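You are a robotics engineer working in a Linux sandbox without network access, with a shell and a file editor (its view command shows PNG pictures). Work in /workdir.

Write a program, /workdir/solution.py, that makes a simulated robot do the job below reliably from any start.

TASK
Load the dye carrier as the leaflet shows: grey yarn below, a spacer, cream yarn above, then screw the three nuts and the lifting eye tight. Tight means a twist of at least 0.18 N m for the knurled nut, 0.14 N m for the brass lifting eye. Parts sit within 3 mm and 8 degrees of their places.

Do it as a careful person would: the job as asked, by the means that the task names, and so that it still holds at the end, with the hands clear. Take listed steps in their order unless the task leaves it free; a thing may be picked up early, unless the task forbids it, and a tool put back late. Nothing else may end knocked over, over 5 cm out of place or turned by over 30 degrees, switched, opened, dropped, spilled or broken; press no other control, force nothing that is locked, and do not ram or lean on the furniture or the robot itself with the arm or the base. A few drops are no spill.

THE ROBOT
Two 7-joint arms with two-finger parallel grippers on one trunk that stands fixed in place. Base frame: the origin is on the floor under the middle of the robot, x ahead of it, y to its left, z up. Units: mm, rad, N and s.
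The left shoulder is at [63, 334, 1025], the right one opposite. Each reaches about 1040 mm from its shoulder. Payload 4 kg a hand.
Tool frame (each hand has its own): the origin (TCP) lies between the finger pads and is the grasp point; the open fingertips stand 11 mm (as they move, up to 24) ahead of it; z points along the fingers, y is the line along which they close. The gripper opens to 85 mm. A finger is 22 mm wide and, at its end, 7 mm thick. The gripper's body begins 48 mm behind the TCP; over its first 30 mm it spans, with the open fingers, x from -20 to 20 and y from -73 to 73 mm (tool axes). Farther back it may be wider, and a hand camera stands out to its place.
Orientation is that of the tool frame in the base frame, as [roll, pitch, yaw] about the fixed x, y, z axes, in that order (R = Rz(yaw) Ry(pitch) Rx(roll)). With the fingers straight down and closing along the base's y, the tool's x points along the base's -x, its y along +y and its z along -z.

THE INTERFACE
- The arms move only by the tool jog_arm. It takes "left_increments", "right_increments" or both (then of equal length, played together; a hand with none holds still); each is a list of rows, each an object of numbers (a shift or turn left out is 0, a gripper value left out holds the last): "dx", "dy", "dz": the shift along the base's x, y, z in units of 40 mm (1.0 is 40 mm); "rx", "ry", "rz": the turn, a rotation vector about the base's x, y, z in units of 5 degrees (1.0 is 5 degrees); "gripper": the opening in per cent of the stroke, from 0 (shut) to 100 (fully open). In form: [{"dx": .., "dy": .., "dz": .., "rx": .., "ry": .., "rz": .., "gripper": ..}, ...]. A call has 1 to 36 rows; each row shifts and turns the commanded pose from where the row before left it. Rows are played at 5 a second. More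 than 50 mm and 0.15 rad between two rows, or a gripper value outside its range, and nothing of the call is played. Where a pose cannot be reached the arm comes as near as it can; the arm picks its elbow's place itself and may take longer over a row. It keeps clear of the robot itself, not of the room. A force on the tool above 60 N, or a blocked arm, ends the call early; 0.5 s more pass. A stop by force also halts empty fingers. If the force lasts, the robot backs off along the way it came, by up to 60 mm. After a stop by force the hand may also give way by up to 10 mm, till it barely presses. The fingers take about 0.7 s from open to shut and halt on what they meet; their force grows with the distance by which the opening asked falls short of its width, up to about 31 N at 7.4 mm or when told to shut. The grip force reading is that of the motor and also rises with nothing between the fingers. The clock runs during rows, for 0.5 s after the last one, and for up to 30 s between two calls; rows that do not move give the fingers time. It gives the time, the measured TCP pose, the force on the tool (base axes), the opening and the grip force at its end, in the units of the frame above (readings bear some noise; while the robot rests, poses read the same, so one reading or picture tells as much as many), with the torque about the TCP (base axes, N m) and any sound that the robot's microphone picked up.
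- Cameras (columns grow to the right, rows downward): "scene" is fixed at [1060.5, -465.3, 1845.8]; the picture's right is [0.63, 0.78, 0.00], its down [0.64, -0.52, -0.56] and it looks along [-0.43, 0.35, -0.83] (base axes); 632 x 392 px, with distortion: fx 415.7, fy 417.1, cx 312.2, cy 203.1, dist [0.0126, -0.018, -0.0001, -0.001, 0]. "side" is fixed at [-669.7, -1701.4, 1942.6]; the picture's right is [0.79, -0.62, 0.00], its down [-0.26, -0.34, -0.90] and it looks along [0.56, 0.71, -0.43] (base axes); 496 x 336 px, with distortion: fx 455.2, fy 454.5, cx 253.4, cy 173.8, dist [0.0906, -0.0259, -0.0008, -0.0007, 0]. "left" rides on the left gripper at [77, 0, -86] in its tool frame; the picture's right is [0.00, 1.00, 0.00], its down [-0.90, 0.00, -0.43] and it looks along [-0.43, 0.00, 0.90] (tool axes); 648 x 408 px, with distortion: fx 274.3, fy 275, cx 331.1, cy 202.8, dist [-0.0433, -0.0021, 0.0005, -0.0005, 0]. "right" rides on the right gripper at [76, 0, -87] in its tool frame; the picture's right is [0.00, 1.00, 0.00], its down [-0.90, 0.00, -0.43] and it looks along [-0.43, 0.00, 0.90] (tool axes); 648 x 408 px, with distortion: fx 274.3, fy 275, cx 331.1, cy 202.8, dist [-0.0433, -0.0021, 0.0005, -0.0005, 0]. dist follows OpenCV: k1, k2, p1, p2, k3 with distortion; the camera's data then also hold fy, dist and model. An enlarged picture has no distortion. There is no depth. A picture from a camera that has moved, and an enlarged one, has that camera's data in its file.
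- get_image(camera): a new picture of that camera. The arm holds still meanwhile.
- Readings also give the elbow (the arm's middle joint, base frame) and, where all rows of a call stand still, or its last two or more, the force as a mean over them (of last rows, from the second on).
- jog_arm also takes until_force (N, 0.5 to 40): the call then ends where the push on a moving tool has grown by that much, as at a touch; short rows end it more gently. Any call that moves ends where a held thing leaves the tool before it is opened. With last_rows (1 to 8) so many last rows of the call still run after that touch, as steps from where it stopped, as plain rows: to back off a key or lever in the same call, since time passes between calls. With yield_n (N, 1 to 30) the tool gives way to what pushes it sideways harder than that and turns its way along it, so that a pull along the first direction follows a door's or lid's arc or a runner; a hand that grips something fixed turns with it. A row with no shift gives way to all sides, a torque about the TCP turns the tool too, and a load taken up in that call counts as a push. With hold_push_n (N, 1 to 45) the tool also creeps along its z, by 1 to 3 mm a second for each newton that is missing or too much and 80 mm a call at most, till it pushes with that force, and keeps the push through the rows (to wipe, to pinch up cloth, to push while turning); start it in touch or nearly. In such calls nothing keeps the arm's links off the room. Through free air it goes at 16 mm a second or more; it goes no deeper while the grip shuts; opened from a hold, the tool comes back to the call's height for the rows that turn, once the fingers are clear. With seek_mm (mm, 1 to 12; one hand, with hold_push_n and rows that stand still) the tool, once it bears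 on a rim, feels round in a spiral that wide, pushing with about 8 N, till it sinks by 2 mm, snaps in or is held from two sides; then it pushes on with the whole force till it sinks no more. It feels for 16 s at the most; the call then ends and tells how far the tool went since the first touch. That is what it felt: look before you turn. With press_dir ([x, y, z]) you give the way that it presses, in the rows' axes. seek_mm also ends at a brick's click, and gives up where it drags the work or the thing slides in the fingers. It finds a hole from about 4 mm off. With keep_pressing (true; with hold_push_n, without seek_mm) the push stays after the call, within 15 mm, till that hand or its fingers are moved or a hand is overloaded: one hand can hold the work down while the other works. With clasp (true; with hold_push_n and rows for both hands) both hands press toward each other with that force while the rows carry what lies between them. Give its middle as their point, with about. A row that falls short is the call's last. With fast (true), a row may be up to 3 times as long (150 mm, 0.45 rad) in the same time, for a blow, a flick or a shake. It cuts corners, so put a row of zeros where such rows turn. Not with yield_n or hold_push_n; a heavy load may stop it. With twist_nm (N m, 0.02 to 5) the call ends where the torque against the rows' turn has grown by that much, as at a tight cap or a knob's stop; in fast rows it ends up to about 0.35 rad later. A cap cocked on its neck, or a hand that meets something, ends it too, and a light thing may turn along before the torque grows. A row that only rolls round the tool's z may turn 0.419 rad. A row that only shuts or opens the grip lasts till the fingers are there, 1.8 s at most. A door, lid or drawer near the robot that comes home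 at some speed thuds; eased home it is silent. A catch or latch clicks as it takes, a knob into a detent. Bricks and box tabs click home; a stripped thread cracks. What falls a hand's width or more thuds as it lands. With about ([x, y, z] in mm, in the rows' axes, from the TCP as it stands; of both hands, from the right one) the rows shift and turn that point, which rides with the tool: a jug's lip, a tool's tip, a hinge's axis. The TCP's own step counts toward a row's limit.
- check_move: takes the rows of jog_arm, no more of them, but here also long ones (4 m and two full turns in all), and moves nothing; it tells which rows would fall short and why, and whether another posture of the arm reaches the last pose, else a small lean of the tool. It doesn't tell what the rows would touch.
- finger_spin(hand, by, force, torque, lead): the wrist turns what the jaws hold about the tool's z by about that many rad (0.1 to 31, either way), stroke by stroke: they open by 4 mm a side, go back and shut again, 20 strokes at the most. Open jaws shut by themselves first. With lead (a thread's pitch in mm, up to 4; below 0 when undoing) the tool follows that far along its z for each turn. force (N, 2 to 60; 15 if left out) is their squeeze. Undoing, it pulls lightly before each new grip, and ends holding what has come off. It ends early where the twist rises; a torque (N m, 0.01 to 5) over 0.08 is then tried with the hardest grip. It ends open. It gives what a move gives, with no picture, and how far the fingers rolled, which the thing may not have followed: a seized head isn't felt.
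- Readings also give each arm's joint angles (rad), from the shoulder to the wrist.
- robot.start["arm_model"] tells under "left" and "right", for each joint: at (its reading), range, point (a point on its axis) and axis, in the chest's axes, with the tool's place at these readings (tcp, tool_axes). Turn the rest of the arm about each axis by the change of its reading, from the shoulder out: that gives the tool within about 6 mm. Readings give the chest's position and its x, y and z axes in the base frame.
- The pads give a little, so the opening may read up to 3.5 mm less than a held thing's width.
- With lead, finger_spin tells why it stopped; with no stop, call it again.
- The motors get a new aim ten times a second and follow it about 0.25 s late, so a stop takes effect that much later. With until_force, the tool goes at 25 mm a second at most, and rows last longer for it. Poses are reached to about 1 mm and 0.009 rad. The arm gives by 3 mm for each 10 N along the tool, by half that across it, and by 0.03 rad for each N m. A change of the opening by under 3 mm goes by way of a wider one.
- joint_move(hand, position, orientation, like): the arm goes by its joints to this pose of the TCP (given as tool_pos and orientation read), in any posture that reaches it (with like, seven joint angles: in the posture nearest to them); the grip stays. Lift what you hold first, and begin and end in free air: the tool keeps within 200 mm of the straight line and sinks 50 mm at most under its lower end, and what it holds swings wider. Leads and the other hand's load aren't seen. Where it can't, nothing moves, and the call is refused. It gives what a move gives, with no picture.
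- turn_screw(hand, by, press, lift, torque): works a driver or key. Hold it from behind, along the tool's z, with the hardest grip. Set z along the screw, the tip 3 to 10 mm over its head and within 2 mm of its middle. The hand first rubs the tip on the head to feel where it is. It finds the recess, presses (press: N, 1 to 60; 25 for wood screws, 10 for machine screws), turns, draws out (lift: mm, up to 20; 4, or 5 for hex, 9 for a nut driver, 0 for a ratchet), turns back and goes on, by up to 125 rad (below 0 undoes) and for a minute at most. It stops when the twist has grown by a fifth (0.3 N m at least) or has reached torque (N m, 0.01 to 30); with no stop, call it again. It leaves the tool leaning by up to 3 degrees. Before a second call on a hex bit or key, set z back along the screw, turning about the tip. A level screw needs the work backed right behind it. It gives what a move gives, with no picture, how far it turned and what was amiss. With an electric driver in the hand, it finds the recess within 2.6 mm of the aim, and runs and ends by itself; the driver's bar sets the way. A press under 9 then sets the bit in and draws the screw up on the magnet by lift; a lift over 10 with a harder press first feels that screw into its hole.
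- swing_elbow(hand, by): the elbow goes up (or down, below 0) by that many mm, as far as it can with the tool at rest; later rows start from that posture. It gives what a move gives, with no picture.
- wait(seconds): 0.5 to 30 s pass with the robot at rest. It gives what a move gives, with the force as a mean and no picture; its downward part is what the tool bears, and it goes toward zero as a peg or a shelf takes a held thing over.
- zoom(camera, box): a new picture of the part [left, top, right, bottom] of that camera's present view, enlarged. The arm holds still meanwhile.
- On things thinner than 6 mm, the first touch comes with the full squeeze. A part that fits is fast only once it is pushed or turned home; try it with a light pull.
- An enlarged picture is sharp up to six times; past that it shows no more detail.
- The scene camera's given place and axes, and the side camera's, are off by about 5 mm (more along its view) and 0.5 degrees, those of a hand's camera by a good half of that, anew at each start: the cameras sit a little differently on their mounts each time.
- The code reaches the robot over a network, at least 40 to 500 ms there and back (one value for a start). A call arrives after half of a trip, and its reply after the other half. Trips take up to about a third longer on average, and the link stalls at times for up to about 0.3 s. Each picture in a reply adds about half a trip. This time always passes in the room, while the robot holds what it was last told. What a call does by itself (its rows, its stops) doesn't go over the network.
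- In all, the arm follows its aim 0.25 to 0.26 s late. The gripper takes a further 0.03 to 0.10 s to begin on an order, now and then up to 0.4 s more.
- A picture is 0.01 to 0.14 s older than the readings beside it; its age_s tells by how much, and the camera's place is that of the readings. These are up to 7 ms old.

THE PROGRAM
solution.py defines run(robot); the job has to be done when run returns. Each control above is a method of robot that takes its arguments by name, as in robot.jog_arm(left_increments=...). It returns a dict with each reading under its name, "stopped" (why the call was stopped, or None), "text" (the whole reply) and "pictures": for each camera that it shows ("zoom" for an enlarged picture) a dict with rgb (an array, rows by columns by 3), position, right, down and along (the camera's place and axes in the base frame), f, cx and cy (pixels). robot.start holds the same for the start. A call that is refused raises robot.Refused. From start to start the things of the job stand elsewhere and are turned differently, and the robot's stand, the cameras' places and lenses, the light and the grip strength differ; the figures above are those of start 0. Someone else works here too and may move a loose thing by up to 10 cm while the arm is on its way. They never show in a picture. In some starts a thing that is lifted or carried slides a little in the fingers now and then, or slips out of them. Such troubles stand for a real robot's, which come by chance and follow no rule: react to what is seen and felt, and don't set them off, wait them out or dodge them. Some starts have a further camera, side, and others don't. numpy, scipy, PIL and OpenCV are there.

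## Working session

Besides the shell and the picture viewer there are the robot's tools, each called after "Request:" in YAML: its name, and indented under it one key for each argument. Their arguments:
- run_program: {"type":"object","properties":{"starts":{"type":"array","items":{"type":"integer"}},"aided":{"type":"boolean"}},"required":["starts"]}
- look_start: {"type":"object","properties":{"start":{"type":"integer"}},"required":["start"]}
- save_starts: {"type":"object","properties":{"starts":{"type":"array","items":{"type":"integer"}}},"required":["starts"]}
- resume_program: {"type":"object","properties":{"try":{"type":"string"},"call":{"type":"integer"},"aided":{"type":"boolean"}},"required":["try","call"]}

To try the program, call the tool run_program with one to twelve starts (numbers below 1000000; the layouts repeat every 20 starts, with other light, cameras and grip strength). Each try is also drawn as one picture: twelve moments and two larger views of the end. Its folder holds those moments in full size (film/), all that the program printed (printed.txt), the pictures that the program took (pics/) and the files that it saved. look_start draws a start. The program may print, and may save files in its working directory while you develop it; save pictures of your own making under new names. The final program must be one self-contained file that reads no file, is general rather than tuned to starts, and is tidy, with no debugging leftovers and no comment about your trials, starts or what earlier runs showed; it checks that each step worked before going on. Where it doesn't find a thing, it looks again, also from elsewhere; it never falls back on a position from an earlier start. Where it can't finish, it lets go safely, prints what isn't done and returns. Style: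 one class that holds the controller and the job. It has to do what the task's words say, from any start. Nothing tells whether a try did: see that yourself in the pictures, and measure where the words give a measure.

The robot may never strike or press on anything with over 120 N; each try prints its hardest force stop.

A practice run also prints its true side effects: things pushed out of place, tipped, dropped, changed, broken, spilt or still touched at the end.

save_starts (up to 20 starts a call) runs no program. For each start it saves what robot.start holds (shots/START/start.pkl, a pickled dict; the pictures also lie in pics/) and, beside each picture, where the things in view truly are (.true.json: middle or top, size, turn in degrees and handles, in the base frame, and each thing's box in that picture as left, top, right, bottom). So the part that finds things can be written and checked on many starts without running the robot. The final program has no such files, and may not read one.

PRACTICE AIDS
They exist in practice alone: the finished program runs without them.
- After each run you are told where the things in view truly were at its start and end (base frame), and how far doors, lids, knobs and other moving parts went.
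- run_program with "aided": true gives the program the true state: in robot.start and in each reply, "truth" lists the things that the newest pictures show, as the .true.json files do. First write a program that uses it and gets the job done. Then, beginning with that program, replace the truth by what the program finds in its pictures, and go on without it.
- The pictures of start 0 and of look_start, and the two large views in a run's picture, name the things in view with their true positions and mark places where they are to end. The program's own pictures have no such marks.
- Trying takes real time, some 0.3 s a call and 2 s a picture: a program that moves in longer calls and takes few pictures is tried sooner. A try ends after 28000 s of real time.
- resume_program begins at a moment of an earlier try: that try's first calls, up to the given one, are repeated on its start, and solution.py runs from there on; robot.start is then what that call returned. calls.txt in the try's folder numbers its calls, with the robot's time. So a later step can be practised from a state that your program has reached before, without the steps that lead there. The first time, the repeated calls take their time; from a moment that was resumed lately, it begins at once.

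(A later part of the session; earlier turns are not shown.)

```bash
cd /workdir && f(){ sed -E 's/\[ +/[/g; s/ +/ /g; s/np.float64//g' | cut -c1-150; }; cat runs/013_start*/log.txt | grep lower | awk '{k[$3]++} END{for(i in k) print i,k[i]}'; for s in 0 1 2 3 5 7 11 12 14 16 18 19; do grep -E "lower" runs/013_start$s/log.txt | awk -v s=$s '{d=$4-$5; if (d>2 || d<-2.5) print s,$0}' | f; done | head -40; for s in 2 5 11 12 16 19; do echo == $s;  grep -B3 -E " survey " runs/013_start$s/log.txt | sed -n '3,6p' | f; done; for s in 2 5 7 14 19; do grep -B1 SLID runs/013_start$s/log.txt | grep hold | f; done
```

```text
spacer 75
nut 42
grey 53
cream 40
eye 11
0 193.6 lower spacer 125.3 76.0 [0. 0. 0.] [0.6 -0.4 0.1]
0 195.9 lower spacer 126.7 76.0 [1.8 0. 0. ] [-0.7 1. 0.3]
0 199.2 lower spacer 103.0 76.0 [0. 1.8 0. ] [-0.5 -1.4 0.5]
1 218.2 lower spacer 89.6 84.0 [0. 0. 0.] [-1.4 0.6 1. ]
1 248.4 lower spacer 96.9 88.0 [0. 0. 0.] [-1. 0.7 0.7]
1 251.1 lower spacer 95.6 88.0 [1.8 0. 0. ] [-3.9 -0.9 0.5]
1 280.8 lower spacer 78.3 76.0 [0. 0. 0.] [2.4 0.8 1.5]
1 577.9 lower nut 142.3 139.4 [0. 0. 0.] [-1.9 -1.4 -0.7]
1 580.5 lower nut 143.7 139.4 [1.8 0. 0. ] [-1.4 -0.2 0.1]
2 137.7 lower grey 26.7 24.0 [0. 0. 0.] [0.8 -1. 0.4]
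3 221.0 lower spacer 101.2 84.0 [0. 0. 0.] [-0.5 0.3 -1. ]
3 223.4 lower spacer 100.5 84.0 [1.8 0. 0. ] [-2.5 -2.8 0.3]
3 225.7 lower spacer 100.6 84.0 [1.2 -0.7 0. ] [-0.8 0.1 -0.5]
3 228.2 lower spacer 93.1 84.0 [-1.8 0. 0. ] [0.5 0.9 -0.1]
5 224.5 lower spacer 120.7 84.0 [0. 0. 0.] [1.7 0.5 0.2]
7 108.6 lower grey 110.1 24.0 [0. 0. 0.] [0.3 -0.3 -0.3]
7 111.2 lower grey 104.8 24.0 [1.8 0. 0. ] [-1.4 -2.7 -5.1]
7 113.7 lower grey 112.4 24.0 [1.5 -0.7 0. ] [-3.2 1. 0.3]
7 116.9 lower grey 96.2 24.0 [0.7 -0.4 0. ] [-0.4 -0.2 -1.3]
7 119.6 lower grey 91.3 24.0 [-0. -1.8 0. ] [2.5 0.6 -0.1]
7 122.1 lower grey 93.8 24.0 [0.6 -1.6 0. ] [1.8 1.1 -1.1]
7 124.6 lower grey 96.1 24.0 [-0.9 3.3 0. ] [1.1 0.2 -0.9]
7 127.1 lower grey 99.7 24.0 [-3.3 0.9 0. ] [1.3 -0.3 -0.9]
7 129.9 lower grey 93.6 24.0 [-2.4 -2.4 0. ] [0.8 0.4 -0.1]
7 133.2 lower grey 77.4 24.0 [0.9 -3.3 0. ] [-1.8 2.6 0.1]
7 135.6 lower grey 77.8 24.0 [0.4 -2.6 0. ] [0.2 1. -1.1]
7 143.4 lower grey 74.2 24.0 [0. 0. 0.] [0.1 -0.8 0. ]
7 178.6 lower grey 127.2 24.0 [0. 0. 0.] [0.1 -0.2 0.1]
7 181.2 lower grey 126.5 24.0 [1.8 0. 0. ] [-1.7 -0.3 0.7]
7 186.6 lower grey 52.4 24.0 [0. 1.8 0. ] [-1.5 -3. 0.3]
7 189.0 lower grey 53.6 24.0 [-0.4 1. 0. ] [-1.7 -2.5 -0.2]
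7 245.7 lower spacer 127.6 84.0 [0. 0. 0.] [0.5 -0.6 -0.3]
7 248.2 lower spacer 127.4 84.0 [1.8 0. 0. ] [-1.3 0.1 0.3]
7 250.7 lower spacer 126.1 84.0 [0. 1.8 0. ] [-1.4 -1.5 1.6]
7 253.2 lower spacer 127.1 84.0 [-1.8 0. 0. ] [0.4 -0.1 1.1]
7 255.8 lower spacer 120.0 84.0 [-0. -1.8 0. ] [1.7 2.3 -0.8]
7 258.5 lower spacer 117.3 84.0 [0.4 -1.2 0. ] [0.2 2.8 0.2]
7 261.1 lower spacer 113.0 84.0 [0.5 -0.5 0. ] [-0.5 3.1 0. ]
7 263.7 lower spacer 109.5 84.0 [0.3 0.2 0. ] [-1.1 2.1 0.3]
7 266.3 lower spacer 108.2 84.0 [-2.4 -2.4 0. ] [0.1 3.1 -1. ]
== 2
504.1 screwed 2210.88493986837 True
507.4 seated [(array([0. , 0.3, 0. ]), 0)]
507.4 move nut ('right', 1, array([734., -231., 881., 8., 8., 0.]), array([736., -231., 850.]))
550.8 survey 3
== 5
1025.8 seated [(array([0., -1., 0.]), 0)]
1025.8 move eye ('right', 3, array([469., -44., 880., 55., 8., 0.]), array([470., -43., 850.]))
1072.4 TIPPED {'name': 'brass lifting eye', 'centre': [507.0, -54.0, 860.0], 'size': [34.0, 26.0, 50.0], 'yaw': 75.0, 'tilt': 105, 'foot_top_z': [841.
1072.4 survey 0
== 11
349.0 lower cream 99.9 100.0 [0. 0. 0.] [1. 0.1 -1.7]
352.6 seated [(array([1., -1., 0.]), 0)]
352.6 move nut ('right', 2, array([528., -182., 881., 17., 8., 0.]), array([530., -182., 850.]))
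396.7 survey 4
== 12
735.7 screwed 2142.025110372203 True
739.5 seated [(array([0. , -0.3, 0. ]), 0)]
739.5 move nut ('right', 0, array([636., -539., 881., -20., 8., 0.]), array([638., -540., 850.]))
788.0 survey 2
== 16
721.8 screwed 2219.7956135790837 True
725.8 seated [(array([0. , 0.3, 0. ]), 0)]
725.8 move nut ('left', 0, array([411., -30., 880., -46., 0., 0.]), array([411., -30., 850.]))
777.5 survey 2
== 19
182.3 lower grey 72.4 72.0 [0. 0. 0.] [0.6 0. -0.6]
186.1 seated [(array([-1., 0., 0.]), 0)]
186.1 move spacer ('left', 1, array([675., 263., 877., -16., 8., 0.]), array([676., 263., 850.]))
244.0 survey 10
339.9 hold [-0.8 -1. 4.3] 1
340.9 hold [-0.2 -0.9 -1.2] 1
921.8 hold [-0.6 0.3 1.6] 2
220.8 hold [1.2 -0.1 -1.3] 0
102.7 hold [-7. 0.7 5.1] 6
137.9 hold [-2. -0.3 -1.8] 2
307.0 hold [0.1 -0.2 1.6] 0
225.6 hold [0.6 1.1 -0.9] 0
318.5 hold [0. 1.2 1. ] 0
103.2 hold [1. 0.9 -0.9] 0
300.3 hold [-1.7 -0.2 0.1] 0
```

```bash
cd /workdir && f(){ sed -E 's/\[ +/[/g; s/ +/ /g; s/np.float64//g' | cut -c1-150; }; for s in 2 11 12 16 19; do grep -A1 -E " survey " runs/013_start$s/log.txt | sed -n '5p' | f; done; python3 - <<'E'
import json
for s,t0,t1 in((2,507,532),(5,1025,1052),(11,352,378),(12,739,768),(16,725,758),(19,186,222)):
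    L=[l.split() for l in open(f'runs/013_start{s}/calls.txt')]
    print(s,' '.join(f'{l[0]}:{l[1]}{l[3][0]}' for l in L if l[0].isdigit() and t0<=float(l[1])<=t1))
E
ls runs/013_start2 runs/013_start2/film; head -c 600 runs/013_start2/calls.txt; for s in 0 1 2 3 5 7 11 12 14 16 18 19; do stat -c '%y' runs/013_start$s/film.png | cut -c12-19 | tr '\n' ' '; done; du -sh runs; df -h . | tail -1
```

```text
550.8 move nut ('right', 1, array([682., -272., 880., 5., 0., 0.]), array([682., -272., 850.]))
396.7 move nut ('right', 2, array([597., -250., 881., 8., 8., 0.]), array([599., -250., 850.]))
788.0 move nut ('right', 0, array([638., -508., 881., -17., 8., 0.]), array([640., -508., 850.]))
777.5 move nut ('left', 0, array([438., 30., 882., -28., 22., 0.]), array([442., 28., 850.]))
244.0 move spacer ('left', 1, array([736., 120., 877., -17., 8., 0.]), array([737., 120., 850.]))
2 281:507.4j 282:507.5z 283:507.6z 284:510.4j 285:514.1j 286:514.1z 287:515.4j 288:516.1j 289:518.8j 290:520.1j 291:521.1j 292:523.9j 293:527.2j 294:528.4j 295:529.1j 296:530.5j 297:530.6g
5 469:1025.8j 470:1026.0z 471:1026.3z 472:1028.5j 473:1033.0j 474:1033.1z 475:1035.3j 476:1036.1j 477:1038.8j 478:1040.3j 479:1041.4j 480:1042.5j 481:1045.5j 482:1046.8j 483:1047.7j 484:1049.1j 485:1049.3g 486:1052.0j
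11 217:352.6j 218:352.8z 219:353.0z 220:356.7j 221:360.8j 222:361.0z 223:362.3j 224:363.3j 225:366.0j 226:367.6j 227:369.1j 228:370.2j 229:373.1j 230:374.4j 231:375.2j 232:376.7j 233:376.9g
12 351:739.5j 352:739.8z 353:740.1z 354:742.2j 355:746.5j 356:746.7z 357:748.1j 358:749.0j 359:751.8j 360:753.3j 361:754.4j 362:755.5j 363:758.7j 364:760.8j 365:761.8j 366:763.3j 367:763.5g 368:765.9j 369:766.1g
16 339:725.8j 340:726.1z 341:726.8z 342:732.0j 343:733.4j 344:737.6j 345:737.9z 346:740.2j 347:741.2j 348:744.0j 349:745.6j 350:747.4j 351:748.7j 352:750.3j 353:753.8j 354:755.4j 355:755.7g 356:757.5j 357:757.8g
19 97:186.1j 98:186.3z 99:186.7z 100:194.2j 101:195.5j 102:201.1j 103:201.3z 104:202.7j 105:204.5j 106:207.2j 107:208.9j 108:210.7j 109:212.0j 110:213.5j 111:218.9j 112:220.4j 113:220.6g
runs/013_start2:
calls.txt
film
film.png
log.txt
pics
pics.jsonl
printed.txt
solution.py

runs/013_start2/film:
00_0s.png
01_44s.png
02_85s.png
03_127s.png
04_185s.png
05_260s.png
06_360s.png
07_504s.png
08_695s.png
09_817s.png
10_956s.png
11_1100s.png
1 1.2 s jog_arm
2 9.2 s joint_move
3 10.0 s jog_arm
4 17.0 s joint_move
5 18.0 s jog_arm
6 18.8 s jog_arm
7 20.3 s jog_arm
8 20.4 s get_image
9 21.8 s jog_arm
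10 21.9 s get_image
11 23.9 s jog_arm
12 23.9 s get_image
13 25.4 s jog_arm
14 25.4 s get_image
15 28.1 s jog_arm
16 29.1 s jog_arm
17 29.9 s jog_arm
18 32.8 s jog_arm
19 32.9 s get_image
20 35.1 s jog_arm
21 35.2 s get_image
22 38.1 s jog_arm
23 38.2 s get_image
24 39.6 s jog_arm
25 39.7 s get_image
26 43.6 s jog_arm
27 43.7 s zoom
28 46.9 s jog_arm
29 47.0 s zoom
30 49.1 s jog_arm
31 49.2 s zoom
32 53.1 s jog_arm
33 53.2 s zoom
34 57.000:00:00 00:00:00 00:00:00 00:00:00 00:00:00 00:00:00 00:00:00 00:00:00 00:00:00 00:00:00 00:00:00 00:00:00 752M	runs
/dev/vda        252G  2.2G   79G   3% /
```

```bash
cd /workdir && python3 - <<'E'
import json,numpy as np
for s in (0,1,2,3,5,7,11,12,14,16,18,19):
    P=[json.loads(l) for l in open(f'runs/013_start{s}/pics.jsonl')]
    seen={}
    for j in P:
        for t in j['truth']:
            if t['name'].split()[-1] in('package','spacer','nut','eye') and t['foot_top_z'][0]<853:
                key=(t['name'][:6],tuple(t['centre']),t['yaw'],t['tilt'])
                seen.setdefault(key,[j['t'],j['t']])[1]=j['t']
    late=[(k,v) for k,v in seen.items() if v[0]>50]
    for k,v in late:
        print(s,k,v,'| before:',[(a[1][:2],a[2],b) for a,b in seen.items() if a[0]==k[0] and b[1]<v[0] and np.hypot(a[1][0]-k[1][0],a[1][1]-k[1][1])<130])
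E
for s in 2 11 12 16 19; do sed -n '/ survey /,$p' runs/013_start$s/log.txt | grep -c . ; done; python3 - <<'E'
for s in (2,19):
    L=[l.split() for l in open(f'/workdir/runs/013_start{s}/calls.txt')]
    print(s,' '.join(f'{l[1]}{l[3][0]}' for l in L if l[0].isdigit() and (550 if s==2 else 244)<=float(l[1])<=(590 if s==2 else 280)))
E
```

```text
2 ('knurle', (682.0, -272.0, 859.0), -45.0, 0) [530.5, 556.2] | before: [((736.0, -231.0), -61.0, [20.3, 514.1])]
5 ('brass ', (507.0, -54.0, 860.0), 75.0, 105) [1049.1, 1178.0] | before: [((470.0, -43.0), 53.0, [21.4, 1033.0])]
11 ('knurle', (599.0, -250.0, 859.0), 53.0, 0) [376.7, 403.6] | before: [((530.0, -182.0), 47.0, [21.1, 360.8])]
12 ('knurle', (640.0, -508.0, 859.0), 34.0, 0) [763.3, 793.2] | before: [((638.0, -540.0), 25.0, [20.2, 746.5]), ((577.0, -453.0), 75.0, [20.2, 376.3])]
12 ('knurle', (644.0, -444.0, 859.0), 58.0, 0) [811.0, 841.5] | before: [((638.0, -540.0), 25.0, [20.2, 746.5]), ((635.0, -357.0), -59.0, [20.2, 560.3]), ((577.0, -453.0), 75.0, [20.2, 376.3]), ((640.0, -508.0), 34.0, [763.3, 793.2])]
16 ('knurle', (442.0, 28.0, 859.0), -108.0, 0) [755.4, 785.5] | before: [((411.0, -30.0), -117.0, [21.2, 737.6])]
19 ('orange', (590.0, 256.0, 856.0), -178.0, 0) [220.4, 288.2] | before: [((676.0, 263.0), -177.0, [20.5, 201.1])]
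256
284
258
253
310
2 550.8j 550.9g 553.6j 556.2j 556.3z 557.5j 558.3j 560.9j 562.3j 563.5j 567.4j 567.5z 567.6z 568.4j 569.8j 571.0j 571.8j 573.9j 574.0z 574.1z 575.5j 577.0j 578.6j 580.3j 582.8j 587.0j 589.4j
19 244.0j 244.2g 249.9j 251.4j 257.2j 257.5z 259.0j 260.7j 264.2j 265.8j 266.9j 269.7j 269.9z 270.2z 271.3j 273.6j 275.0j 277.4j 278.8j 279.9j
```

```bash
cd /workdir; ls; wc -l src/*; cat src/a_head.py src/b_arms.py
```

```text
base.py
data.py
geo.py
leaf.py
mk.py
mont.py
pics
plantest.py
runs
shots
solution.py
src
start0
summ.py
  100 src/a_head.py
  104 src/b_arms.py
  258 src/c_plan.py
   72 src/d_stub.py
  223 src/e_job.py
  757 total
"""Loads the dye carrier: grey yarn, spacers, cream yarn, three nuts and the lifting eye.

Lengths are in mm and angles in degrees. A pose is (x, y, z, yaw, tilt, roll) of the TCP: at
zero angles the fingers point down and the hand's camera is on the side away from the robot;
tilt leans the fingers toward the camera's side, about the line along which they close.
"""
import itertools
from types import SimpleNamespace as Record

import cv2
import numpy as np
from scipy.optimize import least_squares
from scipy.spatial.transform import Rotation

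HANDS = {'left': 1, 'right': -1}
UP = np.array([0.0, 0.0, 1.0])
UPPER_ARM, FOREARM, WRIST_TO_TCP, REACH = 420.8, 314.4, 309.5, 722.0
POSTURE = [0.0, 0.15, 0.0, 1.3, 0.0, 1.5, 0.0]
GIVE = np.array([0.15, 0.15, 0.3])  # mm per N along the tool's axes

# Heights on the carrier count from the table top.
PLATE_RADIUS, PLATE_TOP = 82.0, 24.0
SPINDLE_CIRCLE, SPINDLE_TIP, POST_TIP = 50.0, 145.0, 178.0
POST = 3  # the spindles are rods 0 to 2
PITCH = 1.25
HOVER = 66.0  # how far over its grip the hand waits, and how far it lifts a part straight up

# width: between the pads; grip: height of the fingertips over the part's foot; seat: height of
# the foot when the part is home; rest: the same where it only sits on the start of its thread.
KINDS = {
    'grey': Record(name='grey yarn', radius=25.5, height=48, width=51, grip=32, seat=24, rest=24),
    'spacer': Record(name='spacer', radius=19, height=12, width=38, grip=2.5, seat=72, rest=72),
    'cream': Record(name='cream yarn', radius=25.5, height=48, width=51, grip=32, seat=84, rest=84),
    'nut': Record(name='nut', radius=19, height=18, width=29, grip=6, seat=132, rest=139.4),
    'eye': Record(name='lifting eye', radius=17, height=50, width=26, grip=5, seat=166.5, rest=174),
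}
TWIST = {'nut': 0.30, 'eye': 0.26}  # N m, with a margin over what counts as tight


def axes(pose):
    """The tool's axes, as columns, for one pose or many."""
    angles = np.asarray(pose, float)[..., 3:] * [1, -1, 1]
    return Rotation.from_euler('ZYZ', angles, degrees=True).as_matrix() * [1, -1, -1]


def heading(angle):
    """Level unit vectors that point in the given directions."""
    angle = np.radians(angle)
    return np.stack([np.cos(angle), np.sin(angle), np.zeros_like(angle)], -1)


def bearing(vector):
    return np.degrees(np.arctan2(vector[..., 1], vector[..., 0]))


def wrap(angle, period=360):
    return (angle + period / 2) % period - period / 2


def unit(vector):
    return vector / np.maximum(np.linalg.norm(vector, axis=-1, keepdims=True), 1e-9)


def fingertip(opening):
    """How far the fingertips stand ahead of the TCP."""
    return np.sqrt(57.5 ** 2 - (opening / 2 - 5.7) ** 2) - 33


def raised(pose, by):
    return pose + np.array([0, 0, by, 0, 0, 0])


def between(start, end, step=40.0, turn=8.0):
    """Evenly spaced poses after start, up to and including end."""
    change = end - start
    count = max(np.linalg.norm(change[:3]) / step, np.hypot(change[4], abs(change[3]) + abs(change[5])) / turn)
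    return np.linspace(start, end, int(np.ceil(count - 1e-6)) + 1 if count > 1 else 2)[1:]


class CarrierLoader:
    """Drives both arms, finds the parts with the hand cameras and loads the carrier."""

    def __init__(self, robot):
        self.robot = robot
        self.state = robot.start
        self.random = np.random.default_rng(0)
        chest = np.array(robot.start['chest position'])
        self.shoulder = {hand: chest + [*robot.start['arm_model'][hand]['point'][0][:2], 0] for hand in HANDS}
        self.aim = {hand: self.measured(hand) for hand in HANDS}
        self.pose = {}
        self.held = {hand: None for hand in HANDS}
        self.mount = {hand: np.zeros(6) for hand in HANDS}
        self.table = 850.0
        self.carrier = None
        self.easel = np.zeros((0, 4))
        self.clutter = np.zeros((0, 4))
        self.parts = []
        self.loaded = [[], [], [], []]
        self.tight = set()

    # ---------------------------------------------------------------- arms

    def reading(self, hand, name):
        return np.array(self.state[f'{hand}_{name}'], float)

    def measured(self, hand):
        turn = Rotation.from_euler('xyz', self.reading(hand, 'orientation'))
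        return self.reading(hand, 'tool_pos'), turn.as_matrix()

    def opening(self, hand):
        return float(self.reading(hand, 'gripper_width'))

    def rows(self, hand, steps, limit):
        """Turns poses, openings and pauses (None) into rows; also gives the aim after each."""
        place, frame = self.aim[hand]
        rows, aims = [], []
        for step in steps:
            if step is None or np.ndim(step) == 0:
                rows.append({'dx': 0.0} if step is None else {'gripper': float(np.clip(step / 0.85, 0, 100))})
                aims.append((place, frame))
                continue
            turn = Rotation.from_matrix(axes(step) @ frame.T).as_rotvec()
            count = int(max(np.linalg.norm(step[:3] - place) / 48, np.linalg.norm(turn) / limit)) + 1
            for left in range(count, 0, -1):
                shift = np.round((step[:3] - place) / left, 1)
                place, frame = place + shift, Rotation.from_rotvec(turn / count).as_matrix() @ frame
                values = [*(shift / 40), *(np.degrees(turn) / count / 5)]
                rows.append(dict(zip(('dx', 'dy', 'dz', 'rx', 'ry', 'rz'), map(float, values))))
                aims.append((place, frame))
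        return rows, aims

    def play(self, hand, steps, **options):
        """Plays the steps. Returns None, or why they ended early."""
        rows, aims = self.rows(hand, steps, 0.44 if options.get('fast') else 0.148)
        poses = np.array([self.pose[hand]] + [step for step in steps if np.ndim(step) == 1])
        for first in range(0, len(rows), 36):
            self.state = self.robot.jog_arm(**{f'{hand}_increments': rows[first:first + 36]}, **options)
            place, frame = self.measured(hand)
            why = self.state['stopped'] or ('out of reach' if 'out of reach' in self.state['text'] else None)
            if why:
                off = np.linalg.norm(poses[:, :3] - place, axis=1) + 100 * np.linalg.norm(axes(poses) - frame, axis=(1, 2))
                self.aim[hand] = place, frame
                self.pose[hand] = np.r_[place, poses[off.argmin(), 3:]]
                return why
            self.aim[hand] = aims[first:first + 36][-1]
        self.pose[hand] = poses[-1]
        self.track_aim(hand)
        return None

    def track_aim(self, hand):
        """Draws the remembered aim toward the one that the pose and force readings imply."""
        (place, frame), (aim, aim_frame) = self.measured(hand), self.aim[hand]
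        unloaded = place - frame @ (GIVE * (self.reading(hand, 'ft_force') @ frame))
        turn = Rotation.from_matrix(frame @ aim_frame.T).as_rotvec() - 0.03 * self.reading(hand, 'torque')
        self.aim[hand] = aim + 0.25 * (unloaded - aim), Rotation.from_rotvec(0.25 * turn).as_matrix() @ aim_frame

    def move(self, hand, *poses, **options):
        """Goes in straight lines through the poses."""
        steps, last = [], self.pose[hand]
        for pose in poses:
            steps += [None] * bool(steps) + list(between(last, pose))
            last = pose
        return self.play(hand, steps, **options)

    def grip(self, hand, opening):
        self.play(hand, [opening, None])
        return self.opening(hand)

    def rest_pose(self, hand):
        return np.array([340, HANDS[hand] * 390, self.table + 370, 0, 10, 0], float)

    def reset_posture(self, hand):
        """Lifts the hand and brings it to rest with the elbow up and the wrist in mid-range."""
        place, frame = self.aim[hand] = self.measured(hand)
        rest = self.rest_pose(hand)
        shift = np.r_[min(0, 420 - place[0]), 0, max(0, rest[2] - place[2])]
        count = int(np.linalg.norm(shift) / 40) + 1
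        row = {'dx': shift[0] / count / 40, 'dz': shift[2] / count / 40}
        self.robot.jog_arm(**{f'{hand}_increments': [row] * count})
        orientation = Rotation.from_matrix(axes(rest)).as_euler('xyz').tolist()
        self.state = self.robot.joint_move(hand=hand, position=rest[:3].tolist(), orientation=orientation, like=POSTURE)
        self.aim[hand], self.pose[hand] = self.measured(hand), rest

    def take_turn(self, hand):
        """Sends the other hand to rest so that this one has the table to itself."""
        for other in HANDS:
            if other != hand and np.abs(self.pose[other] - self.rest_pose(other)).max() > 5:
                self.travel(other, self.rest_pose(other))

    def travel(self, hand, goal):
        """Goes to the goal by a free route. Returns False if a held part was lost on the way."""
        for _ in range(3):
            why = self.move(hand, *self.route(hand, goal))
            if self.held[hand] and not self.holds(hand):
                return False
            if not why:
                return True
            if 'out of reach' in why:
                self.reset_posture(hand)
        raise RuntimeError(f'the {hand} arm could not get to where it was needed')

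    def holds(self, hand):
        return self.opening(hand) > 6 and self.reading(hand, 'grip_force') > 8
```

```bash
cd /workdir; cat src/c_plan.py
```

```text
    # ---------------------------------------------------------------- room to move

    def rod(self, index):
        """The foot of a spindle, or of the post, at the level of the table."""
        centre = np.r_[self.carrier[:2], self.table]
        return centre if index == POST else centre + SPINDLE_CIRCLE * heading(self.carrier[2] + 120.0 * index)

    def tip(self, index):
        return self.rod(index) + UP * (POST_TIP if index == POST else SPINDLE_TIP)

    @staticmethod
    def drum(foot, radius, height):
        """Small spheres (x, y, z, radius) that outline an upright cylinder."""
        ring = heading(np.linspace(0, 360, int(radius * 0.6) + 2)[1:])
        rims = [foot + ring * (radius - 1) + UP * z for z in np.arange(height - 1, 0, -24)]
        points = np.vstack(rims + [foot + ring[::2] * radius / 2 + UP * (height - 1)])
        return np.c_[points, np.full(len(points), 1.5)]

    def obstacles(self, without=None):
        """All that stands on the table, as spheres; without is a part or a rod's top part to leave out."""
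        groups = [self.easel, self.clutter]
        groups += [self.drum(part.foot, part.radius, part.height) for part in self.parts if part is not without]
        if self.carrier is not None:
            groups.append(self.drum(self.rod(POST), PLATE_RADIUS, PLATE_TOP))
            for index, stack in enumerate(self.loaded):
                tip = self.tip(index)
                groups.append(np.array([[*(tip - UP * z), 4 if z < 14 else 6] for z in range(3, 125, 8)]))
                for kind in stack[:-1] if without == index else stack:
                    size = KINDS[kind]
                    groups.append(self.drum(self.rod(index) + UP * size.seat, size.radius, size.height))
        return np.vstack(groups)

    def clearance(self, hand, poses, opening, spheres):
        """For each pose, about how far the hand, wrist and forearm stay from the spheres."""
        poses = np.atleast_2d(poses)
        frames = axes(poses)
        wrists = poses[:, :3] - WRIST_TO_TCP * frames[:, :, 2]
        low, high = np.minimum(poses[:, :3], wrists).min(0) - 130, np.maximum(poses[:, :3], wrists).max(0) + 130
        tall = spheres[spheres[:, 2] > wrists[:, 2].min() - 110]
        spheres = spheres[((spheres[:, :3] > low) & (spheres[:, :3] < high)).all(1)]
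        x, y, z = np.moveaxis((spheres[None, :, :3] - poses[:, None, :3]) @ frames, 2, 0)
        y, half, behind = np.abs(y), opening / 2, fingertip(opening) - z

        def solid(*faces):
            return np.max(faces, axis=0)

        outer = np.interp(behind, [7, 9, 28, 45, 60, 90], [half + 8, half + 14, half + 15, half + 32, half + 33, 73])
        fingers = solid(np.abs(x) - np.interp(behind, [28, 38], [11, 20]), 0.8 * (y - outer), -behind,
                        np.minimum(half - y, z + 48), -z - 110)
        body = solid(np.hypot(x, y) - np.interp(z, [-150, -120], [49, 43]), z + 80, -z - WRIST_TO_TCP - 50)
        fittings = solid(x - 100, -x - 53, y - 22, z + 80, -z - 140)
        module = solid(x - 82, -x, y - 50, z + 130, -z - 200)
        gaps = (np.min([fingers, body, fittings, module], axis=0) - spheres[:, 3]).min(1, initial=99.0)
        inward = unit(self.shoulder[hand] - wrists)[:, None]
        offsets = tall[None, :, :3] - wrists[:, None]
        along = np.clip((offsets * inward).sum(2, keepdims=True), 0, FOREARM)
        forearm = np.linalg.norm(offsets - along * inward, axis=2) - 48 - tall[:, 3]
        return np.minimum(gaps, forearm.min(1, initial=99.0))

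    def slack(self, hand, poses):
        """For each pose, the reach to spare; negative where the arm or wrist cannot take it."""
        poses = np.atleast_2d(poses)
        along = axes(poses)[:, :, 2]
        span = poses[:, :3] - WRIST_TO_TCP * along - self.shoulder[hand]
        length = np.linalg.norm(span, axis=1)
        cosine = (length ** 2 + FOREARM ** 2 - UPPER_ARM ** 2) / (2 * length * FOREARM)
        rise = (np.arcsin(span[:, 2] / length) - np.arccos(np.clip(cosine, -1, 1)))[:, None]
        forearm = heading(bearing(span)) * np.cos(rise) + UP * np.sin(rise)
        bend = np.degrees(np.arccos(np.clip((forearm * along).sum(1), -1, 1)))
        bend *= np.sign(np.sin(rise[:, 0]) - along[:, 2])
        twist = np.abs(poses[:, 3] + poses[:, 5] - bearing(span))
        return np.min([REACH - length, length - 290, 5 * (112 - bend), 5 * (bend - 15), 3 * (150 - twist)], axis=0)

    def margins(self, hand, poses, spheres):
        """Clearance of the hand and of what it holds, at each pose of a route."""
        gaps = self.clearance(hand, poses, self.opening(hand), spheres)
        lowest = poses[:, 2] - 28
        part = self.held[hand]
        if part:
            feet = poses[:, :3] + axes(poses) @ part.offset
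            offsets = spheres[None, :, :3] - feet[:, None]
            apart = np.maximum(np.linalg.norm(offsets[..., :2], axis=2) - part.radius, -offsets[..., 2])
            gaps, lowest = np.minimum(gaps, (apart - spheres[:, 3]).min(1)), np.minimum(lowest, feet[:, 2])
        return np.minimum(gaps, lowest - self.table - 45)

    def route(self, hand, goal):
        """The corner poses of a short route that stays in reach and keeps clear of things."""
        spheres, ends = self.obstacles(), np.array([self.pose[hand], goal])
        end_gaps, least_slack = self.margins(hand, ends, spheres), min(0, self.slack(hand, ends).min() - 3)

        def free(first, second):
            poses = between(first, second, 10, 5)
            away = np.linalg.norm(poses[:, None] - ends, axis=2)
            needed = np.minimum(wanted, (end_gaps - 2 + 0.05 * away).min(1))
            return self.slack(hand, poses).min() >= least_slack and all(
                (self.margins(hand, poses[k::4], spheres) >= needed[k::4]).all() for k in range(min(4, len(poses))))

        def length(poses):
            return np.linalg.norm(np.diff(poses, axis=0) * [1, 1, 1, 4, 4, 4], axis=1).sum()

        wanted = 18
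        if free(*ends):
            return [goal]
        trees, found = ([[ends[0]]], [[goal]]), []
        spread = np.array([70, 70, 60, 25, 0 if self.held[hand] else 8, 0])
        for count in range(4000):
            wanted = 18 if count < 1200 or found else 8
            grown, other = trees[count % 2], trees[1 - count % 2]
            branch = grown[int(len(grown) * self.random.uniform() ** 2)]
            corner = branch[-1] + (self.random.normal(size=6) + [0, 0, 0.8, 0, 0, 0]) * spread * self.random.uniform(0.2, 1.3)
            if corner[0] > ends[:, 0].min() - 90 and free(branch[-1], corner):
                grown.append(branch + [corner])
                partner = other[self.random.integers(len(other))]
                if free(corner, partner[-1]):
                    poses = (grown[-1] + partner[::-1])[::-1 if count % 2 else 1]
                    for k in range(len(poses) - 2, 0, -1):
                        if free(poses[k - 1], poses[k + 1]):
                            del poses[k]
                    found.append(poses)
            if len(found) >= 10 or (found and count > 500):
                return min(found, key=length)[1:]
        raise RuntimeError(f'no free route for the {hand} arm')

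    # ---------------------------------------------------------------- choice of grips

    @staticmethod
    def grip_offset(kind, tilt):
        """Where an upright part's foot lies in the tool frame when it is gripped at this tilt."""
        size, sine = KINDS[kind], np.sin(np.radians(tilt))
        shift = -12 * sine if size.grip < 10 else 0.0
        height = size.grip + (11 - abs(shift)) * abs(sine) * (size.grip < 10)
        return np.array([shift, 0, fingertip(size.width)]) - height * axes([0, 0, 0, 0, tilt, 0])[2]

    @staticmethod
    def pose_for(point, offset, yaw, tilt, roll=0.0):
        """The pose that brings a point of the tool frame to a point of the base frame."""
        pose = np.array([0, 0, 0, yaw, tilt, roll], float)
        pose[:3] = point - axes(pose) @ offset
        return pose

    def yaws(self, hand, point, step=10):
        ahead = bearing(point - self.shoulder[hand])
        return ahead + np.arange(-140, 141, step), ahead

    @staticmethod
    def strain(slack, gap, turn):
        """The cost of working near the limit of reach, near other things and with a turned wrist."""
        return 0.4 * max(0, 20 - slack) + 2.5 * max(0, 10 - gap) + 0.04 * abs(turn)

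    def pick_plan(self, hand, part, tilt):
        """The best way to take the part at this tilt: (cost, pose at the grip), or None."""
        offset, spheres = self.grip_offset(part.kind, tilt), self.obstacles(without=part)
        yaws, ahead = self.yaws(hand, part.foot)
        plans = []
        for yaw in yaws:
            askew = abs(wrap(yaw - part.yaw, 180)) if part.kind == 'eye' else 0
            pose = self.pose_for(part.foot, offset, yaw, tilt)
            poses = np.array([raised(pose, z) for z in (0, 20, 40, HOVER)])
            slack = self.slack(hand, poses).min()
            if slack > 0 and askew < 25:
                gap = self.clearance(hand, poses, KINDS[part.kind].width + 16, spheres).min()
                if gap > 2:
                    plans.append((self.strain(slack, gap, yaw - ahead) + 0.3 * askew, pose))
        return min(plans, key=lambda plan: plan[0], default=None)

    def place_plan(self, hand, kind, index, offset, tilt):
        """The best way to put a held part on a rod: (cost, yaw, height of its foot on release), or None."""
        size, spheres, rod = KINDS[kind], self.obstacles(), self.rod(index)
        top = self.tip(index)[2] - self.table + 14
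        heights = np.r_[np.arange(size.rest, min(size.rest + 64, top - 20), 4.0), top - 14, top]
        heights = heights if heights[0] == size.rest else np.r_[size.rest, heights]
        yaws, ahead = self.yaws(hand, rod)
        plans = []
        for yaw in yaws:
            poses = np.array([raised(self.pose_for(rod, offset, yaw, tilt), z) for z in heights])
            slack = self.slack(hand, poses[[0, -1]]).min()
            if slack > 0:
                gaps = self.clearance(hand, poses, size.width + 10, spheres)
                gaps = np.minimum.accumulate(gaps[::-1])[::-1]
                for height, gap in zip(heights[:1 if kind in TWIST else -2], gaps):
                    if gap > 3:
                        drop = height - size.rest
                        plans.append((self.strain(slack, gap + 3, yaw - ahead) + 0.3 * drop + 0.006 * drop ** 2, yaw, height))
        return min(plans, default=None)

    def choose(self, kind, rods):
        """Shares the parts of a kind out among the rods and returns the easiest of those moves."""
        parts = [part for part in self.parts if part.kind == kind]
        best = {}
        for hand, tilt in itertools.product(HANDS, (0, 8, 15, 22, 29, 36, -10, -20)):
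            picks = [self.pick_plan(hand, part, tilt) for part in parts]
            for index in rods if any(picks) else ():
                place = self.place_plan(hand, kind, index, self.grip_offset(kind, tilt), tilt)
                for number, pick in enumerate(picks):
                    if pick and place:
                        cost = pick[0] + place[0] + 0.25 * abs(tilt) + 0.02 * self.distance(hand, parts[number].foot)
                        if cost < best.get((number, index), Record(cost=np.inf)).cost:
                            best[number, index] = Record(cost=cost, hand=hand, part=parts[number], rod=index, pose=pick[1])
        count = min(len(parts), len(rods))
        shares = [[best.get(pair) for pair in zip(numbers, indices)]
                  for numbers in itertools.permutations(range(len(parts)), count)
                  for indices in itertools.combinations(rods, count)]
        share = min(shares, key=lambda moves: sum(move.cost if move else 1000 for move in moves))
        return min(filter(None, share), key=lambda move: move.cost, default=None)

    def distance(self, hand, point):
        return np.linalg.norm((point - self.shoulder[hand])[:2])

    def stroke_offset(self, kind, tilt):
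        """Like grip_offset, for screwing: the eye is then held by its ring."""
        if kind == 'eye':
            return np.array([0, 0, fingertip(26) - 7]) - 33 * axes([0, 0, 0, 0, tilt, 0])[2]
        return self.grip_offset(kind, tilt)

    def stroke_plan(self, kind, index, near):
        """Hand, tilt and the range of yaw for screwing a part down; the hand named near is preferred."""
        size, spheres = KINDS[kind], self.obstacles(without=index)
        foot = self.rod(index) + UP * size.seat
        least, most = (110, 110) if kind == 'eye' else (40, 180)
        plans = []
        for hand, tilt in itertools.product(HANDS, (0, 8, 15, 22, 29, 36)):
            yaws, _ = self.yaws(hand, foot, 5)
            poses = np.array([self.pose_for(foot, self.stroke_offset(kind, tilt), yaw, tilt) for yaw in yaws])
            free = (self.slack(hand, raised(poses, 25)) > 0) & (self.clearance(hand, poses, 44, spheres) > 4)
            for first in np.flatnonzero(free):
                length = np.argmin(np.r_[free[first:], False])
                span = min(5 * (length - 1), most)
                if span >= least:
                    high = yaws[first] + 2.5 * (length - 1) + span / 2
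                    cost = 3000 / span + tilt * 0.5 + 15 * bool(tilt) - 0.01 * length + 6 * (hand != near)
                    plans.append(Record(cost=cost, hand=hand, tilt=tilt, high=high, low=high - span))
        return min(plans, key=lambda plan: plan.cost, default=None)

    def viewpoint(self, hand, point, distance, tilt, roll=0.0, yaw=None):
        """A free pose near the one asked for, with the point in front of the fingers."""
        yaw = bearing(point - self.shoulder[hand]) if yaw is None else yaw
        changes = sorted(itertools.product(range(-60, 61, 15), range(0, 50, 5), (0, 30, 60, 120)),
                         key=lambda change: abs(change[0]) / 3 + change[1] + change[2] / 4)
        poses = np.array([self.pose_for(point, np.array([10, 0, distance + back]), yaw + turn, min(60, tilt + lean), roll)
                          for turn, lean, back in changes])
        spheres = self.obstacles()
        for pose in poses[self.slack(hand, poses) > 5]:
            if self.margins(hand, pose[None], spheres)[0] > 20:
                return pose
        return None

    @staticmethod
    def easel_spheres(centre, yaw):
        """The leaflet's stand: a board that leans back over a flat base, with ribs behind it."""
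        across, back = heading(yaw + 90.0), heading(yaw + 0.0)
        points = []
        for side in np.linspace(-210, 210, 22):
            points += [(side, -96 + 153 * share, 265 * share) for share in np.linspace(0, 1, 17)]
            points += [(side, depth, -3) for depth in np.linspace(-96, 96, 10) if abs(side) > 200 or depth > 90]
            points += [(side, 96 - 70 * share, 210 * share) for share in np.linspace(0, 1, 9) if 100 < abs(side) < 145]
        points = np.array(points) @ np.array([across, back, UP]) + centre
        return np.c_[points, np.full(len(points), 7.0)]
```

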